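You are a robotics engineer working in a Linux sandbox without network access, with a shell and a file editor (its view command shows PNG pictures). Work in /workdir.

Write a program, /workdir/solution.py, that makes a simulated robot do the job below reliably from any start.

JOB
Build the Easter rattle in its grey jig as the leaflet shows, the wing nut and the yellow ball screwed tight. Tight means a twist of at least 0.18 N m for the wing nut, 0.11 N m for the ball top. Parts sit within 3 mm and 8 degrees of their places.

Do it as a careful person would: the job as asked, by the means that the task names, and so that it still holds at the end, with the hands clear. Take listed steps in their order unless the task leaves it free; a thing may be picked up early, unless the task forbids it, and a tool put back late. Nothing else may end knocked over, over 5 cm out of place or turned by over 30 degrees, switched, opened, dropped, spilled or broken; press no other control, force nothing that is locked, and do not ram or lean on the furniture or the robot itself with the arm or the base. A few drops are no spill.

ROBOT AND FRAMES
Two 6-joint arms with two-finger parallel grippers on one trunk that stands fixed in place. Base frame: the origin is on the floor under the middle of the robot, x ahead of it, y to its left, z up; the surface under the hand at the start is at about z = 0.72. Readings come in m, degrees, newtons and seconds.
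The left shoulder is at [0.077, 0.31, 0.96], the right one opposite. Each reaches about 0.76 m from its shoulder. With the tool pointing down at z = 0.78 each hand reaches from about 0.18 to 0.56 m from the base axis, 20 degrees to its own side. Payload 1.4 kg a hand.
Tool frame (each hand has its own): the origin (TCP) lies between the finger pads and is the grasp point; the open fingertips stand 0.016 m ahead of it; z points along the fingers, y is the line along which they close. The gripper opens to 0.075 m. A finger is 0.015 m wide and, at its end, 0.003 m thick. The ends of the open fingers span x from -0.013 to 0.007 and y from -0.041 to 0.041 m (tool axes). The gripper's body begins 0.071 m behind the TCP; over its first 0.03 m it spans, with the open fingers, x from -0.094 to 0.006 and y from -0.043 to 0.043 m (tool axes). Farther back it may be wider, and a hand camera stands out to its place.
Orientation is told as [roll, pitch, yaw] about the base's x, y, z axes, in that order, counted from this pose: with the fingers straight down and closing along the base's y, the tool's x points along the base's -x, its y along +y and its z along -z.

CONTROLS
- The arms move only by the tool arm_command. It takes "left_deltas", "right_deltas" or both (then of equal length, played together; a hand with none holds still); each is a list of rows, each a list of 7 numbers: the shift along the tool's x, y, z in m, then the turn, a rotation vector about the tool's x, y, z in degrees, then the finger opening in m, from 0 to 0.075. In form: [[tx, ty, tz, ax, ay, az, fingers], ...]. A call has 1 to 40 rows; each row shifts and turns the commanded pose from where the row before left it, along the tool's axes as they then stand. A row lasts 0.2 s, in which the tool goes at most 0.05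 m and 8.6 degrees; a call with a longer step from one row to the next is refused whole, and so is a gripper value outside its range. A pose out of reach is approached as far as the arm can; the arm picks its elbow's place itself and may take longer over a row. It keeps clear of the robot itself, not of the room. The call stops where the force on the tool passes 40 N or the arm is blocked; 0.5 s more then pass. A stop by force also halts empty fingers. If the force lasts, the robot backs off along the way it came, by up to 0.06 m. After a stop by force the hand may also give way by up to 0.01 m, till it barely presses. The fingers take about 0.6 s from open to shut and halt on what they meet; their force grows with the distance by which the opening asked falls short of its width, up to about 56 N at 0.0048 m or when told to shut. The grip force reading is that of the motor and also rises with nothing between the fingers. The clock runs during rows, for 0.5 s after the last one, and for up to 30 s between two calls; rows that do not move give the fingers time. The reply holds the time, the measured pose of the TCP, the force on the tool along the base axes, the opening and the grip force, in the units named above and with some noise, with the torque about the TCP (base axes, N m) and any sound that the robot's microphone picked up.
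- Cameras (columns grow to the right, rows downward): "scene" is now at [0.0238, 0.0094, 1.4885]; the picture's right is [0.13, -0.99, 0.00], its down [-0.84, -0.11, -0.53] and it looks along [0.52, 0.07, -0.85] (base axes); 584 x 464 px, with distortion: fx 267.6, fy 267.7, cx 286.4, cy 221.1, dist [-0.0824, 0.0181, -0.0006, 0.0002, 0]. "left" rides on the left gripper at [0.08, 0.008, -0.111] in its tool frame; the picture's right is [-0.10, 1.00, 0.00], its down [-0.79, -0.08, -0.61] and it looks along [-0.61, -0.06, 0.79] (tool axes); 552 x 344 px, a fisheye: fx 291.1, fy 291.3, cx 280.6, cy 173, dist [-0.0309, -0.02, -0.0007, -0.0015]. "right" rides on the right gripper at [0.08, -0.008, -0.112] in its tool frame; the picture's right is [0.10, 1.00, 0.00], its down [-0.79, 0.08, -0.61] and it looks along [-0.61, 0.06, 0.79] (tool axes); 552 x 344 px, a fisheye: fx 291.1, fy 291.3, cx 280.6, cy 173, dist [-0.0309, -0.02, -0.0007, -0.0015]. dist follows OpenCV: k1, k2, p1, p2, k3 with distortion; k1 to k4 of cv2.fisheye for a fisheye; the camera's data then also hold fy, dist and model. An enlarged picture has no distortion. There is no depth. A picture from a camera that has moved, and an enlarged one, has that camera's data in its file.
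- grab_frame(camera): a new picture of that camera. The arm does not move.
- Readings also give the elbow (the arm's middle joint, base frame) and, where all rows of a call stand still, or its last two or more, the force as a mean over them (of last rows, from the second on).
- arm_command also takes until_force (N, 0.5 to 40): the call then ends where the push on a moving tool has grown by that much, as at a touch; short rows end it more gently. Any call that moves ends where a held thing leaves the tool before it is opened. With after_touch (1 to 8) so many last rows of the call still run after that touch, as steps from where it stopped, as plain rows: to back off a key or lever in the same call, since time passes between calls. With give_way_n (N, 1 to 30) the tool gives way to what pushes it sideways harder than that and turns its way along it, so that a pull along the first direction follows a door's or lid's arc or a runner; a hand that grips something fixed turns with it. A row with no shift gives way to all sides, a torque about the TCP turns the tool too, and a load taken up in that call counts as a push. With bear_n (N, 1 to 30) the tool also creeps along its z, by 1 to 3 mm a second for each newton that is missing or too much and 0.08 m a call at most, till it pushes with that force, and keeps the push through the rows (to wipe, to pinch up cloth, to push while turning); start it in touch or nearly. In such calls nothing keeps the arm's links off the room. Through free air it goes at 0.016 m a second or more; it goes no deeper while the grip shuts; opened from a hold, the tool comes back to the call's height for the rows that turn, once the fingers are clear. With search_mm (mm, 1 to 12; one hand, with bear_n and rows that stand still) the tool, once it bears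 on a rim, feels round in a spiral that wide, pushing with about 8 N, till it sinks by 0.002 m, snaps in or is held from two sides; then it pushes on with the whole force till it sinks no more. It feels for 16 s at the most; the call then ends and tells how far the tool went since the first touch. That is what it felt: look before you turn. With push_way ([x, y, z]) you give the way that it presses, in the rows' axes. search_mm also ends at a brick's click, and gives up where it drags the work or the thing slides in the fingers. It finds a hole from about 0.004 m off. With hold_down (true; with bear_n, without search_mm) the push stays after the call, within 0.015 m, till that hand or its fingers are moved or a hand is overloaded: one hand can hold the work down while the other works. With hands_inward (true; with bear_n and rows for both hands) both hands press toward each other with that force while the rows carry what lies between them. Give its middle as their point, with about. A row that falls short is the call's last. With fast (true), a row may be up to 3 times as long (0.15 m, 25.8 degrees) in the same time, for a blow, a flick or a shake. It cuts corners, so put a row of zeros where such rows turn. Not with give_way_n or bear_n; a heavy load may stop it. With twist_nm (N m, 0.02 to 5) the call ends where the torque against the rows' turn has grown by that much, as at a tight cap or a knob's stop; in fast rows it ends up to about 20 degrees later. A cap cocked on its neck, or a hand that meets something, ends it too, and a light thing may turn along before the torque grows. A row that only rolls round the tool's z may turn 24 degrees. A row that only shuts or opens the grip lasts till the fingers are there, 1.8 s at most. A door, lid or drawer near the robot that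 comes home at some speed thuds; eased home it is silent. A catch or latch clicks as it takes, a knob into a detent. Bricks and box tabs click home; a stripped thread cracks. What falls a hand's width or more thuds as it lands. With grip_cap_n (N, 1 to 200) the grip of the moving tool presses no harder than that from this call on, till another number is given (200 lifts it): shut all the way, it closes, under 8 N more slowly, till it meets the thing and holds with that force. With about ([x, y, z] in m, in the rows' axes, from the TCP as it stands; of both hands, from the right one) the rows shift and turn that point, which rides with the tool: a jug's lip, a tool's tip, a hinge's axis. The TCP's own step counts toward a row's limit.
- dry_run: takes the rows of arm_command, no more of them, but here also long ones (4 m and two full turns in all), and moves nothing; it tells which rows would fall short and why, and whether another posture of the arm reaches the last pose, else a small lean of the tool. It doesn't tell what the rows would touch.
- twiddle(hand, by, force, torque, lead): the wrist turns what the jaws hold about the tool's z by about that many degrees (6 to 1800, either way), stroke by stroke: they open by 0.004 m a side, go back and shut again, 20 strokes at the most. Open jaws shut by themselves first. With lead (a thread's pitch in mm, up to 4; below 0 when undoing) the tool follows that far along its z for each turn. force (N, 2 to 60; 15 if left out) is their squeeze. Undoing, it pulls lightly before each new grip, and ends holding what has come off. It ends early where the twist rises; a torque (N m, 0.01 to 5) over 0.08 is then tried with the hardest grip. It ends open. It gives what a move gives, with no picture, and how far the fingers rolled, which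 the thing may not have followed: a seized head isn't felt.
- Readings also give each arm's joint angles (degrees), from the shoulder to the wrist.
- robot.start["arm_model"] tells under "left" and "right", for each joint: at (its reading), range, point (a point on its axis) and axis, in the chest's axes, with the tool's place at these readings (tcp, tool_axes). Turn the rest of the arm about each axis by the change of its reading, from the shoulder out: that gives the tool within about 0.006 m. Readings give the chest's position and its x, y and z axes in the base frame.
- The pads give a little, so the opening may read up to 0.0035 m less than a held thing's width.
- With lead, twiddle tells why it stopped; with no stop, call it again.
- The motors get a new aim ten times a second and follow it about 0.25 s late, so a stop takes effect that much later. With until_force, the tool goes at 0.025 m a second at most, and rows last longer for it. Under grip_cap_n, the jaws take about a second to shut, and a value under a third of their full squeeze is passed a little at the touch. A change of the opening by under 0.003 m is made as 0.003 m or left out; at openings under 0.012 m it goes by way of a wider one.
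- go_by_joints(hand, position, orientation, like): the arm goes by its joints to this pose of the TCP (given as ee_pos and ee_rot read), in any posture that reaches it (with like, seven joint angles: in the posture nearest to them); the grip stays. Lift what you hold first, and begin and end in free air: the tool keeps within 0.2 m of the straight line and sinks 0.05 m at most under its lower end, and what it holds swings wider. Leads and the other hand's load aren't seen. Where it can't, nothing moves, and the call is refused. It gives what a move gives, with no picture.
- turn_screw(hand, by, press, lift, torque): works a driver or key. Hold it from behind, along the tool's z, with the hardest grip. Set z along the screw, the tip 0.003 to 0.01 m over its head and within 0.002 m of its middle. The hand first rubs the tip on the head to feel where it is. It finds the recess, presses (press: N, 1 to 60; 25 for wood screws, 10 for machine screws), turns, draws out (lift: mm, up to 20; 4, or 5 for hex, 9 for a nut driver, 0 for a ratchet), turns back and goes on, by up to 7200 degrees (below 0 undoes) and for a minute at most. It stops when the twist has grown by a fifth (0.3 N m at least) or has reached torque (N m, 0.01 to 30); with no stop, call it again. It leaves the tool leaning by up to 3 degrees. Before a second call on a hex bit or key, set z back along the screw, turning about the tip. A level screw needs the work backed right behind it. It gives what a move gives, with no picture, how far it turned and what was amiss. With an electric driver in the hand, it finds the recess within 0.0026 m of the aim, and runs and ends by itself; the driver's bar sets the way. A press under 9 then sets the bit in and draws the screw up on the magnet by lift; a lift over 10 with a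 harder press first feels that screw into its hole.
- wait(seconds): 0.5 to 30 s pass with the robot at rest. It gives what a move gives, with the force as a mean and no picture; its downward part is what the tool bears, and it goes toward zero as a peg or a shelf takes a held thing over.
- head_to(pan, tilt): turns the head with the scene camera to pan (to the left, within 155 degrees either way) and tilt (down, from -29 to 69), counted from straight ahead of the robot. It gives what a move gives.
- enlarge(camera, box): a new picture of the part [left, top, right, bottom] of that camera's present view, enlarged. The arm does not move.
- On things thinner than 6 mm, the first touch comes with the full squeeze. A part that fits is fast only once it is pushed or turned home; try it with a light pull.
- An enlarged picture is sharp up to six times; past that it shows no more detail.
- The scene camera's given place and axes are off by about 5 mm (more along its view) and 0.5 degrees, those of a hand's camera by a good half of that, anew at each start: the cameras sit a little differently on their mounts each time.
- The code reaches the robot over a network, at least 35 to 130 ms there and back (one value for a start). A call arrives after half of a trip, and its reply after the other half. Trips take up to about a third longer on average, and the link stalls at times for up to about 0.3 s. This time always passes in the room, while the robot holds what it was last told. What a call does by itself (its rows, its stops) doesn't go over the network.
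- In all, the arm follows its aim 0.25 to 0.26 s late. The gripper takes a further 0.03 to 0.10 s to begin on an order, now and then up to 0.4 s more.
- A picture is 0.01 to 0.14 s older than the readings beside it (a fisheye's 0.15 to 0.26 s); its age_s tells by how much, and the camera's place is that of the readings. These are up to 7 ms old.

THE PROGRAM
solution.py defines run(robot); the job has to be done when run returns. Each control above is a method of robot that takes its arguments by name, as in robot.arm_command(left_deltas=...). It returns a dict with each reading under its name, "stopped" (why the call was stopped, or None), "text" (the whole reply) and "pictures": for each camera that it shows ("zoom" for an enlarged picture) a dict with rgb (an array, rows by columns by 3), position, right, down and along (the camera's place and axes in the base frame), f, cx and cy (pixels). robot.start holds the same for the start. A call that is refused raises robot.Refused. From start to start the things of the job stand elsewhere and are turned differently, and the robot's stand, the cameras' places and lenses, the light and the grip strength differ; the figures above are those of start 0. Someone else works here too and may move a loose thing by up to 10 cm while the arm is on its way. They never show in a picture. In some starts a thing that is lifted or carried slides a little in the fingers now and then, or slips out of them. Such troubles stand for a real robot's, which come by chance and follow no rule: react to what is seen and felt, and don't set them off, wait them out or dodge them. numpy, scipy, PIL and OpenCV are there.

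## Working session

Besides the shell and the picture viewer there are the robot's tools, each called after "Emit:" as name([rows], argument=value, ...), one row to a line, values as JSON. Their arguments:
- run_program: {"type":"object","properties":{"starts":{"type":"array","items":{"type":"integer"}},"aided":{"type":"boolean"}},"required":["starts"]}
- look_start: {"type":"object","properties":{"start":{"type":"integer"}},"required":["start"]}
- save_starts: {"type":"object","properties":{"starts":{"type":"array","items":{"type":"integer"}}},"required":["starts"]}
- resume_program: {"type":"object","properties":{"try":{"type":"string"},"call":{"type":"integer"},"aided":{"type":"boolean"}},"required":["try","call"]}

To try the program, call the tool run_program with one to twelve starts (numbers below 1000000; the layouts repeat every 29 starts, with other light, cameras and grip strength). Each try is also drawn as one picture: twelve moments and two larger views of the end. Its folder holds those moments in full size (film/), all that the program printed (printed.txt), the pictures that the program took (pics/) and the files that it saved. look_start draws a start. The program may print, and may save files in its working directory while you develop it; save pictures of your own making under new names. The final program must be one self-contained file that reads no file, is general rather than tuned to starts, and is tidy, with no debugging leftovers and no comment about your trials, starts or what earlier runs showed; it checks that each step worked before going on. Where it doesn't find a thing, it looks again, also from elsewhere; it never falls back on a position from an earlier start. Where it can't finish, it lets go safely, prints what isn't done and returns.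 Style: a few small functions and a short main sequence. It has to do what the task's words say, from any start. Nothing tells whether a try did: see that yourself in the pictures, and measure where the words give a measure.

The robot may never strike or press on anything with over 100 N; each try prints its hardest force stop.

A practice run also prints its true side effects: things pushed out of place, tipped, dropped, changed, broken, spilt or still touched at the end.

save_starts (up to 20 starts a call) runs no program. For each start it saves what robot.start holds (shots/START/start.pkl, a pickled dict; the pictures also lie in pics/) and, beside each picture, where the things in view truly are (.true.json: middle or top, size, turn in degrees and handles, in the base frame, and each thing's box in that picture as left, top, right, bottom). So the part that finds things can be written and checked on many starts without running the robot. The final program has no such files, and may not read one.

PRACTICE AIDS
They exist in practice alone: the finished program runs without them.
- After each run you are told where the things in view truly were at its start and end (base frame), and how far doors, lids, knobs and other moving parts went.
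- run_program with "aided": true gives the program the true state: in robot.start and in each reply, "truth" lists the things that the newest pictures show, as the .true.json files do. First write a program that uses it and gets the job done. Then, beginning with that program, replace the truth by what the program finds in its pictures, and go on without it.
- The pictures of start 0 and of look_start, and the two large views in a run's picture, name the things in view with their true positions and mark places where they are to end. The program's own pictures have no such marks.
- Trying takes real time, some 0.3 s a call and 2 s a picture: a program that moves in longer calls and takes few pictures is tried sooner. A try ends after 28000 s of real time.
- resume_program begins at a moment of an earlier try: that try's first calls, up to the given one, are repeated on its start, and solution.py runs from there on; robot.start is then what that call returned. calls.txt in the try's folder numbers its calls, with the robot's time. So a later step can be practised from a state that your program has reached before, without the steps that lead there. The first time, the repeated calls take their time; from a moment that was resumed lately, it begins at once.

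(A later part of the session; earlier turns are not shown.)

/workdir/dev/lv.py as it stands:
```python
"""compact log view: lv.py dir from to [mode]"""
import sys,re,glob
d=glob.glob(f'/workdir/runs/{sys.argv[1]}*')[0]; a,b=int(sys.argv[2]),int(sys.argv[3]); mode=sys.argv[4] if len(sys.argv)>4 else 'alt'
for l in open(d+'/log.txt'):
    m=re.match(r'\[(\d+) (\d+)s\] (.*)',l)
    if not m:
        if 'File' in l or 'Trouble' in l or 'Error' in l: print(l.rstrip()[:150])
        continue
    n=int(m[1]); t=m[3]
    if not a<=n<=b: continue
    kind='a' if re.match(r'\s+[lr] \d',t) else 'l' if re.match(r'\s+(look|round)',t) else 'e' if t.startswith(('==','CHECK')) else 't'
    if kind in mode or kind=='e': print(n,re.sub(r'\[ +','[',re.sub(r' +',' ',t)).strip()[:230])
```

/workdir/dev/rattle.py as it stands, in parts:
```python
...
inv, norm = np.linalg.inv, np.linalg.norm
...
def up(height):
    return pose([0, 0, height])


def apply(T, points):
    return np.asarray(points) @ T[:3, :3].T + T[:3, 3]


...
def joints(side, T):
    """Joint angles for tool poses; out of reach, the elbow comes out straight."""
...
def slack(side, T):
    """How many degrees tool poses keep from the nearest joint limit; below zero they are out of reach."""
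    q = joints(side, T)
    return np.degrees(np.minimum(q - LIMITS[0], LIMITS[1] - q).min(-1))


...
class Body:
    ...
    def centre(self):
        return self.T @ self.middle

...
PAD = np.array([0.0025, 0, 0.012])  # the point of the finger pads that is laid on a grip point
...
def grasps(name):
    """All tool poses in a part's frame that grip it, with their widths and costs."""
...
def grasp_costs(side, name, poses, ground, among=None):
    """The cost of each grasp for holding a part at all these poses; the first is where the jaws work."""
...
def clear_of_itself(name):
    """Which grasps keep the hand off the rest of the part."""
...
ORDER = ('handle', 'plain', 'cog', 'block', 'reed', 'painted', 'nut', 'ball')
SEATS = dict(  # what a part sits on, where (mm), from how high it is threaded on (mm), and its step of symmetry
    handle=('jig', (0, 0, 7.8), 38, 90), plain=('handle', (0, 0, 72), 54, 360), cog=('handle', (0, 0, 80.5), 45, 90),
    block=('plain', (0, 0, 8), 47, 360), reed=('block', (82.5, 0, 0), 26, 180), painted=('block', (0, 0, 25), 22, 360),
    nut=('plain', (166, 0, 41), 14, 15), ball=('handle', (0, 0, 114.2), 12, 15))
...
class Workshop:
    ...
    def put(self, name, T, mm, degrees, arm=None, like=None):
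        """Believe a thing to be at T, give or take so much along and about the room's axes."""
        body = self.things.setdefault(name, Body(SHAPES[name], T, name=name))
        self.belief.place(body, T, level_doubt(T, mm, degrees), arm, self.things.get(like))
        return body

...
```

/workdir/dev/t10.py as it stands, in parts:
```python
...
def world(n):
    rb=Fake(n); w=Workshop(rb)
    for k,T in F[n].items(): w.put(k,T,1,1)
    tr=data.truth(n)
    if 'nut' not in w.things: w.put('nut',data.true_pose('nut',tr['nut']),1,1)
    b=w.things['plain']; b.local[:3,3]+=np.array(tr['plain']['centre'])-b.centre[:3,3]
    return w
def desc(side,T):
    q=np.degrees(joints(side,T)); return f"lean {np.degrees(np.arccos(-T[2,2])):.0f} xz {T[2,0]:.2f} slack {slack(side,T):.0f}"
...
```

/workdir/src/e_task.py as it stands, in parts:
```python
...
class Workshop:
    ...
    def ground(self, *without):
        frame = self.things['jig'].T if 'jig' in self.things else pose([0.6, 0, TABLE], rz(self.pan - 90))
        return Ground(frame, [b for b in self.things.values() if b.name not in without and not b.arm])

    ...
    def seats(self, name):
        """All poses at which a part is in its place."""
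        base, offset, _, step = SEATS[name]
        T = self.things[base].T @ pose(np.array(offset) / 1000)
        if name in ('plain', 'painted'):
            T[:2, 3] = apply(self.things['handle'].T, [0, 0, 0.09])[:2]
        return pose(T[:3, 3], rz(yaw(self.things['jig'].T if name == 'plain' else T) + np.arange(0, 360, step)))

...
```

```bash
cd /workdir/dev; python lv.py 020 671 2000 alt | grep -v "CHECKPOINT.*stroke" | cut -c1-250; ls ../runs/020*/ov | tail -8
```

```text
671 look f824 block 0.83 0.9/1.0; painted 0.85 0.1/0.6; plain 0.76 1.0/0.4; nut 0.59 2.1/2.3
671 stroke nut 1.5 3 true [0.514, -0.044, 0.851] 167.0 0
672 r 1 at [504.4 -43.5 865.7] lead [0.4 0.1 -1.9 -0. 0.1 0.1] F [-0.4 -0.2 -0.1] M [-2. 1. -3.] w49.7 g0
673 r 0 at [504.6 -43.2 865.4] lead [0.2 -0.2 -1.6 -0.1 0.2 -0. ] F [2.3 1. 2.4] M [-7. 3. -2.] w32.0 g57
674 r 17 at [501. -35.8 866.8] lead [2. -4. -3.4 -0.2 -0.3 -3.1] F [-2.4 -1.7 -0.6] M [1. -1. 41.] w32.0 g57 {'twist_nm': 0.17}
675 r 1 at [501. -35.7 866.8] lead [1.9 -4.1 -3.4 -0.2 -0.3 -2. ] F [-3. -1.8 0.4] M [-2. -2. 24.] w32.0 g56
675 tighten 92 89600.0 17.0 true [0.515, -0.044, 0.851] 78.0 1
676 r 1 at [500.9 -35.5 866.7] lead [2. -4.2 -3.3 -0.3 -0.4 -2.7] F [-3.4 -1.7 -0.4] M [1. 1. 41.] w32.0 g57
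676 tighten 94 90900.0 34.0 true [0.515, -0.044, 0.851] 77.0 1
677 r 0 at [502.5 -39. 864.2] lead [0.5 -0.7 -0.8 -0.1 -0.2 -0.6] F [-1. -1.6 0. ] M [0. 3. 2.] w50.0 g0
678 r 2 at [501.4 -39. 888.9] lead [1.1 -0. 5.1 0.2 -0.4 -0. ] F [-7.7 -5.1 -2.2] M [8. -1. -1.] w50.0 g0
678 CHECKPOINT 678 nut done
678 == plan ball
678 == pick right ball 535
679 r 1 at [501.3 -39.2 906. ] lead [0.1 0.2 1.7 -0.1 0.1 -0.1] F [-0.6 0.4 -0.6] M [0. -3. 1.] w54.0 g0
680 r 17 at [560.2 -90.6 870.6] lead [-0. 0.1 0.2 0. -0.1 0. ] F [-1.1 0.1 0.4] M [-1. -4. 1.] w54.0 g0
681 r 3 at [576.3 -83.6 814.8] lead [-0.4 -0.9 2.6 -0. -0.2 -0.1] F [5.7 2.4 -0.8] M [-4. 4. 1.] w54.0 g0
682 round fingers 0.65 0.1/0.0; jig 0.67 2.9/1.2; ball 0.69 1.3/0.5
683 r 2 at [578.6 -86. 780.8] lead [-2.8 1.7 -2.9 -0.1 0.2 0.3] F [7.2 4.2 -0.5] M [-6. 9. -7.] w42.1 g0
684 look f1215 fingers 0.71 0.2/0.1; ball 0.54 3.0/0.7
685 r 2 at [577.5 -83.5 761.8] lead [-1.2 0.7 -3.7 -0.1 0.2 0.1] F [0.3 0. -0.1] M [2. 5. -1.] w42.1 g0
686 look f1178 fingers 0.79 0.3/0.2; ball 0.53 1.2/0.6
687 r 1 at [577.7 -83.4 747.5] lead [-1.9 0.6 -3.6 -0.2 0. 0.2] F [-4.3 -1.8 0.9] M [-1. 1. -2.] w42.1 g0
688 r 1 at [576.6 -82.9 743.6] lead [-2.2 0.7 -3.9 -0.2 0.2 0.1] F [-0.5 0.8 0.1] M [3. 3. -1.] w42.1 g0
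689 r 1 at [574.2 -82.9 739.5] lead [-0.3 0.8 -0.2 -0.1 -0.2 0.1] F [1.2 -0.4 -0.1] M [4. 4. -1.] w42.1 g0
690 r 1 at [574.6 -82.8 741. ] lead [0.4 0.8 0.9 -0.1 -0.2 0.1] F [-2.3 -1. -0.2] M [1. 3. 1.] w42.1 g0
691 r 1 at [576.7 -82. 745.2] lead [-0.9 0.1 -1.9 -0.2 0. 0.1] F [-2.9 -1.1 0.8] M [3. 0. 2.] w42.1 g0
692 r 0 at [576.9 -82. 745. ] lead [-1.1 0.1 -1.8 0. 0.1 0.2] F [10.8 3.9 0.9] M [-5. 2. 0.] w28.1 g57
693 r 2 at [574.3 -83.6 773.1] lead [2.7 1.6 6.9 0.3 -0.8 -0. ] F [1. 0. -1.1] M [0. -2. 2.] w28.1 g57
694 look f1036 ball 0.51 1.3/3.6
694 CHECKPOINT 694 picked
694 == set_down right
695 r 6 at [575.3 -83.5 893.8] lead [-1.1 -0.1 -5. -0.2 0.6 0. ] F [-1.1 -0.3 0.3] M [2. -3. 3.] w28.1 g57
696 r 26 at [364.3 6.2 910.9] lead [1. 0.9 2.8 0. -0.2 -0.1] F [2.1 1.9 0.1] M [-4. 3. -1.] w28.1 g57
697 r 8 at [365.4 7.8 770.5] lead [-0. -0.7 -1.7 -0.3 0. -0. ] F [0.4 0. 0.4] M [0. 0. -2.] w28.1 g57
698 round fingers 0.54 0.1/0.1; ball 0.54 0.1/0.1; jig 0.67 8.8/1.6; rack 0.91 1.1/0.4
699 look f1042 ball 0.51 0.0/0.3
700 r 2 at [365.3 8.7 747.9] lead [0.1 -1.6 -2. -0.5 -0.3 0.2] F [-0.5 -0.3 0.6] M [2. 4. -4.] w28.1 g57
701 r 1 at [365.5 8.4 743.7] lead [-0.1 -2.5 -4.5 -0.3 -0.2 0. ] F [-1.7 -3.2 2.1] M [-2. 10. 3.] w28.1 g57
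702 r 1 at [365.8 8.2 743.9] lead [-0.5 -3.2 -5.3 -0.5 -0.2 -0. ] F [-0.1 0.3 2.1] M [3. 10. 1.] w28.1 g57
703 r 1 at [366. 8. 744.] lead [-1. -3.8 -6.3 -0.6 -0. 0. ] F [0.3 1.6 2. ] M [8. 13. 2.] w28.1 g58
704 r 1 at [366.1 7.9 743.9] lead [-1.5 -4.2 -7.1 -0.6 -0. 0. ] F [0. 1.7 3.7] M [11. 12. -2.] w28.1 g58
704 == release right 2 3
705 r 0 at [363.8 5.3 740. ] lead [0.9 -1.6 -3.1 -0.5 -0. -0. ] F [-0.7 -1.2 0.6] M [-1. 3. -2.] w41.0 g0
706 r 2 at [361.7 4.2 766.1] lead [2. 1.2 3.9 0.4 -0.5 -0.3] F [-0.4 -1.3 -0.8] M [0. -4. -3.] w41.0 g0
706 == plan ball
706 == pick left ball 969
707 r 8 at [362.1 3.3 905.3] lead [-0.3 0.8 2.2 0.4 -0.3 0. ] F [-3.5 -6.2 -2.1] M [1. -2. 1.] w41.0 g0
708 r 23 at [226.9 -488.9 970.4] lead [-1.6 1.4 -0.4 0.3 -0.2 0. ] F [2.3 -1.1 1.6] M [0. 0. -4.] w41.0 g0
709 r 1 at [226.9 -488.9 970.4] lead [-1.6 1.4 -0.4 0.3 -0.2 0. ] F [1.4 -1.5 1.2] M [-3. 2. 1.] w41.0 g0
710 l 1 at [179. 517.8 966.7] lead [0.5 0.5 0.7 -0. -0.2 0.1] F [1.1 1.1 0. ] M [0. 0. -1.] w54.0 g0
711 l 24 at [364.9 8. 907.8] lead [1.6 -1. -0.1 0.1 -0.2 -0. ] F [-1.7 1.9 0. ] M [-3. 4. -2.] w54.0 g0
712 l 5 at [366.1 5.9 815.4] lead [0.4 1.1 -2.7 0.2 -0.2 -0.2] F [0.1 -1.1 0.3] M [1. 3. 0.] w54.0 g0
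713 round fingers 0.59 0.2/0.1; jig 0.36 9.8/2.0; rack 0.83 1.3/0.2; ball 0.70 2.4/2.1
714 l 2 at [365.9 5.3 779.8] lead [0. 0.1 -2.6 0.1 0.4 -0. ] F [-0.7 0.2 -0.3] M [4. 1. 2.] w41.8 g0
715 look f1386 fingers 0.49 0.3/0.3; ball! 0.00 0.1/0.1
715 Traceback (most recent call last):
  File "solution.py", line 13, in run
  File "/workdir/dev/wrap.py", line 67, in g
  File "/workdir/dev/rattle.py", line 1105, in pick
    raise Trouble(f'the {name} is not where it was')
rattle.Trouble: the ball is not where it was
0682.jpg
0684.jpg
0686.jpg
0694.jpg
0698.jpg
0699.jpg
0713.jpg
0715.jpg
```

```bash
cd /workdir/dev
time python t10.py 2>&1 | cut -c1-150 | grep -v "SEAT" | head -70
```

```text
layout 1 [0.514 0.225]
   plain TROUBLE no grasp reaches the plain
layout 2 [0.517 0.078]
   nut     left   [ 0.  0. 12.] | pick lean 35 xz -0.57 slack 6 | put lean 35 xz 0.57 slack 30 [ 0.003 -0.181  0.002] 2.4s
   ball TROUBLE no grasp reaches the ball
layout 3 [0.576 0.165]
   plain TROUBLE no grasp reaches the plain
   block   right  [150.   0.  12.] | pick lean 20 xz -0.34 slack 22 | put lean 20 xz -0.34 slack 32 [0.306 0.006 0.   ] 0.4s
   reed    right  [ 0.  0. 17.] | pick lean 15 xz -0.26 slack 40 | put lean 15 xz -0.26 slack 57 [ 0.2  -0.18  0.  ] 0.5s
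   painted left   [80.  0.  6.] | pick lean 5 xz -0.09 slack 34 | put lean 5 xz -0.09 slack 13 [-0.12 -0.1  -0.  ] 0.3s
   nut     left   [ 0.  0. 12.] | pick lean 45 xz -0.71 slack 29 | put lean 25 xz 0.42 slack 37 [ 0.083 -0.181  0.002] 3.3s
layout 4 [0.516 0.118]
   block TROUBLE no grasp reaches the block
layout 5 [0.516 0.228]
   plain TROUBLE no grasp reaches the plain
layout 6 [0.51  0.123]
   block   right  [150.   0.  12.] | pick lean 15 xz -0.26 slack 38 | put lean 15 xz -0.26 slack 18 [ 0.505 -0.101  0.   ] 0.9s
   nut TROUBLE no grasp reaches the nut
layout 7 [0.507 0.128]
   ball    right  [ 0.  0. 11.] | pick lean 25 xz -0.42 slack 28 | put lean 25 xz -0.42 slack 29 [ 0.04 -0.18 -0.  ] 1.5s
layout 8 [0.563 0.224]
   ball TROUBLE no grasp reaches the ball
layout 9 [0.511 0.077]
   plain   left   [80.  0.  6.] | pick lean 10 xz -0.17 slack 23 | put lean 10 xz -0.17 slack 13 [-0.24 -0.1   0.  ] 0.2s
   nut TROUBLE no grasp reaches the nut
layout 10 [0.518 0.063]
   plain TROUBLE no grasp reaches the plain
   reed    right  [ 0.  0. 17.] | pick lean 10 xz -0.17 slack 33 | put lean 10 xz -0.18 slack 18 [ 0.4  -0.14  0.  ] 1.2s
   nut     left   [ 0.  0. 12.] | pick lean 40 xz -0.64 slack 51 | put lean 30 xz 0.50 slack 21 [ 0.043 -0.141  0.002] 4.7s
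layout 12 [0.507 0.123]
   plain   right  [155.   0.   7.] | pick lean 33 xz -0.54 slack 8 | put lean 35 xz -0.57 slack 25 [ 0.509 -0.1    0.   ] 0.1s
   ball    right  [ 0.  0. 11.] | pick lean 25 xz -0.42 slack 23 | put lean 25 xz -0.42 slack 22 [ 0.2  -0.18  0.  ] 1.5s
layout 13 [ 0.59  -0.215]
   plain   right  [35.  0.  7.] | pick lean 39 xz -0.61 slack 17 | put lean 45 xz -0.71 slack 54 [-0.08 -0.18  0.  ] 0.1s
   plain   right  [50.  0.  7.] | pick lean 35 xz -0.57 slack 41 | put lean 35 xz -0.57 slack 17 [-0.12 -0.18  0.  ] 0.1s
   plain   right  [50.  0.  7.] | pick lean 35 xz -0.57 slack 17 | put lean 35 xz -0.57 slack 44 [ 0.08 -0.18  0.  ] 0.1s
   plain   right  [80.  0.  7.] | pick lean 20 xz -0.34 slack 62 | put lean 20 xz -0.34 slack 33 [ 0.   -0.18  0.  ] 0.1s
   block   right  [150.   0.  12.] | pick lean 15 xz -0.26 slack 37 | put lean 15 xz -0.26 slack 17 [ 0.041 -0.325  0.   ] 0.4s
   painted right  [125.   0.   7.] | pick lean 40 xz -0.64 slack 18 | put lean 40 xz -0.64 slack 46 [-0.08 -0.1   0.  ] 0.1s
   painted right  [80.  0.  6.] | pick lean 10 xz -0.17 slack 37 | put lean 10 xz -0.17 slack 36 [-0.077 -0.079  0.   ] 0.1s
   painted right  [80.  0.  6.] | pick lean 10 xz -0.17 slack 36 | put lean 10 xz -0.17 slack 36 [-0.077 -0.079  0.   ] 0.1s
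   painted right  [80.  0.  6.] | pick lean 10 xz -0.17 slack 36 | put lean 10 xz -0.17 slack 36 [-0.077 -0.079  0.   ] 0.1s
   nut TROUBLE no grasp reaches the nut
real	0m38.660s
user	0m37.931s
sys	0m0.749s
```

```bash
cd /workdir/dev; cat > t15.py <<'EOF'
from t10 import *
def seatdiag(n,name):
    w=world(n)
    for k in ORDER[:ORDER.index(name)]: w.put(k,w.seats(k)[0],1,1); w.done.append(k)
    g=w.ground(name); tools,widths,own=grasps(name); own=np.where(clear_of_itself(name),own,np.inf)
    entry=up(SEATS[name][2]/1000+0.006)
    print('layout',n,name,w.seats(name)[0][:3,3])
    for s in (1,-1):
        G=w.seats(name)[0]
        c=own+grasp_costs(s,name,[G,entry@G],g)
        print('  side',s,np.isfinite(c).sum(),'max slack',np.minimum(slack(s,G@tools),slack(s,entry@G@tools))[np.isfinite(own)&((G@tools)[:,2,2]<-.17)].max().round())
        for k in np.argsort(c)[:4]:
            if np.isfinite(c[k]): print('    ',c[k].round(1),(apply(tools[k],PAD)*1000).round(),desc(s,G@tools[k]),np.degrees(joints(s,entry@G@tools[k])).round())
for a in [(13,'plain'),(13,'painted'),(13,'cog'),(3,'painted'),(8,'plain'),(9,'plain')]: seatdiag(*a)
w=world(13); J=inv(w.things['jig'].T)
print({k:(apply(J,b.centre[:3,3])).round(2) for k,b in w.things.items()})
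print(apply(J,[[0.077,-0.31,0],[0.077,0.31,0]]))
w=world(7); J=inv(w.things['jig'].T)
print(apply(J,[[0.077,-0.31,0],[0.077,0.31,0]]))
EOF
python t15.py
```

```text
layout 13 plain [ 0.59  -0.215  0.8  ]
  side 1 0 max slack -13.0
  side -1 196 max slack 55.0
     0.0 [80.  0.  4.] lean 15 xz -0.26 slack 35 [  3.  45.  65.  59.  80. -40.]
     0.0 [80.  0.  4.] lean 10 xz -0.17 slack 27 [  5.  50.  56.  67.  84. -39.]
     0.0 [80.  0.  4.] lean 20 xz -0.34 slack 42 [  2.  41.  73.  52.  77. -40.]
     0.1 [80.  0.  4.] lean 25 xz -0.42 slack 49 [  1.  37.  80.  45.  73. -40.]
layout 13 painted [ 0.59  -0.215  0.833]
  side 1 0 max slack -13.0
  side -1 316 max slack 56.0
     0.0 [80.  0.  4.] lean 15 xz -0.26 slack 29 [  3.  45.  65.  59.  80. -40.]
     0.0 [80.  0.  4.] lean 10 xz -0.17 slack 21 [  5.  50.  55.  67.  84. -39.]
     0.0 [80.  0.  4.] lean 20 xz -0.34 slack 36 [  2.  41.  72.  52.  77. -40.]
     0.1 [80.  0.  4.] lean 25 xz -0.42 slack 43 [  1.  37.  79.  45.  73. -40.]
layout 13 cog [ 0.59  -0.215  0.808]
  side 1 8 max slack 20.0
     4.6 [ 0.  0. 10.] lean 75 xz -0.97 slack 14 [ 50.  74.  42.  -9. 115.   7.]
     4.8 [ 0.  0. 15.] lean 75 xz -0.97 slack 14 [ 50.  73.  41.  -8. 115.   7.]
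     5.1 [ 0.  0. 19.] lean 75 xz -0.97 slack 15 [ 50.  73.  41.  -8. 115.   7.]
     5.2 [ 0.  0. 10.] lean 75 xz -0.97 slack 9 [38. 76. 37. -6. 61. -9.]
  side -1 91 max slack 67.0
     0.6 [ 0.  0. 10.] lean 25 xz -0.42 slack 38 [  8.  50.  57.  49.  84. -12.]
     0.6 [ 0.  0. 10.] lean 25 xz -0.42 slack 33 [ 11.  53.  51.  55. 104.  32.]
     0.7 [ 0.  0. 10.] lean 20 xz -0.34 slack 25 [  9.  58.  41.  62.  86. -12.]
     0.7 [ 0.  0. 10.] lean 30 xz -0.50 slack 27 [  5.  57.  44.  64.  64. -59.]
layout 3 painted [0.576 0.165 0.833]
  side 1 174 max slack 20.0
     1.8 [80.  0.  4.] lean 55 xz -0.82 slack 19 [ 11.  63.  42.  61.  36. -73.]
     2.2 [80.  0.  4.] lean 50 xz -0.77 slack 15 [ 12.  65.  36.  66.  41. -72.]
     2.2 [95.  0.  4.] lean 55 xz -0.82 slack 19 [ 12.  63.  41.  59.  37. -70.]
     2.2 [80.  0.  6.] lean 55 xz -0.82 slack 19 [ 11.  63.  41.  62.  36. -73.]
  side -1 55 max slack 24.0
     3.2 [95.  0.  4.] lean 65 xz -0.91 slack 18 [ 24.  67.  42.  29.  34. -43.]
     3.3 [80.  0.  4.] lean 65 xz -0.91 slack 14 [ 25.  70.  38.  30.  35. -42.]
     3.4 [80.  0.  4.] lean 70 xz -0.94 slack 23 [ 24.  66.  48.  16.  31. -37.]
     3.5 [95.  0.  6.] lean 65 xz -0.91 slack 18 [ 24.  67.  42.  30.  34. -43.]
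layout 8 plain [0.563 0.224 0.8  ]
  side 1 268 max slack 21.0
     1.2 [80.  0.  4.] lean 40 xz -0.64 slack 23 [  9.  59.  42.  71.  51. -79.]
     1.3 [80.  0.  4.] lean 45 xz -0.71 slack 25 [  7.  59.  45.  69.  45. -80.]
     1.3 [80.  0.  4.] lean 35 xz -0.57 slack 21 [ 10.  61.  38.  74.  56. -78.]
     1.4 [80.  0.  4.] lean 50 xz -0.77 slack 26 [  6.  58.  48.  67.  40. -81.]
  side -1 1 max slack 25.0
     5.5 [125.   0.   7.] lean 60 xz -0.87 slack 12 [ 28.  71.  30.  39.  40. -43.]
layout 9 plain [0.511 0.077 0.8  ]
  side 1 244 max slack 39.0
     0.3 [80.  0.  4.] lean 30 xz -0.50 slack 26 [ 29.  59.  42.  64.  64. -56.]
     0.4 [80.  0.  4.] lean 35 xz -0.57 slack 33 [ 28.  54.  51.  56.  60. -56.]
     0.6 [65.  0.  4.] lean 30 xz -0.50 slack 30 [ 28.  56.  47.  62.  64. -58.]
     0.7 [80.  0.  4.] lean 40 xz -0.64 slack 39 [ 26.  51.  58.  50.  55. -56.]
  side -1 100 max slack 38.0
     0.3 [80.  0.  4.] lean 30 xz -0.50 slack 26 [ 29.  58.  42.  64.  64. -58.]
     0.4 [80.  0.  4.] lean 35 xz -0.57 slack 33 [ 27.  54.  51.  57.  59. -59.]
     0.6 [95.  0.  4.] lean 30 xz -0.50 slack 30 [ 27.  56.  47.  63.  63. -60.]
     0.7 [80.  0.  6.] lean 30 xz -0.50 slack 26 [ 29.  58.  41.  65.  64. -58.]
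{'jig': array([0.08, 0.  , 0.04]), 'painted': array([-0.19, -0.09,  0.02]), 'block': array([0.24, 0.08, 0.01]), 'ball': array([ 0.17, -0.16,  0.01]), 'rack': array([ 0.39, -0.08,  0.02]), 'handle': array([ 0.33, -0.09,  0.07]), 'reed': array([ 0.41, -0.03,  0.03]), 'plain': array([-0.16,  0.03,  0.04]), 'rest': array([-0.2 , -0.04,  0.01]), 'cog': array([ 0.04, -0.1 ,  0.01]), 'nut': array([0.14, 0.05, 0.01])}
[[ 0.435 -0.289 -0.72 ]
 [ 0.003 -0.734 -0.72 ]]
[[ 0.438 -0.432 -0.719]
 [-0.182 -0.431 -0.72 ]]
```

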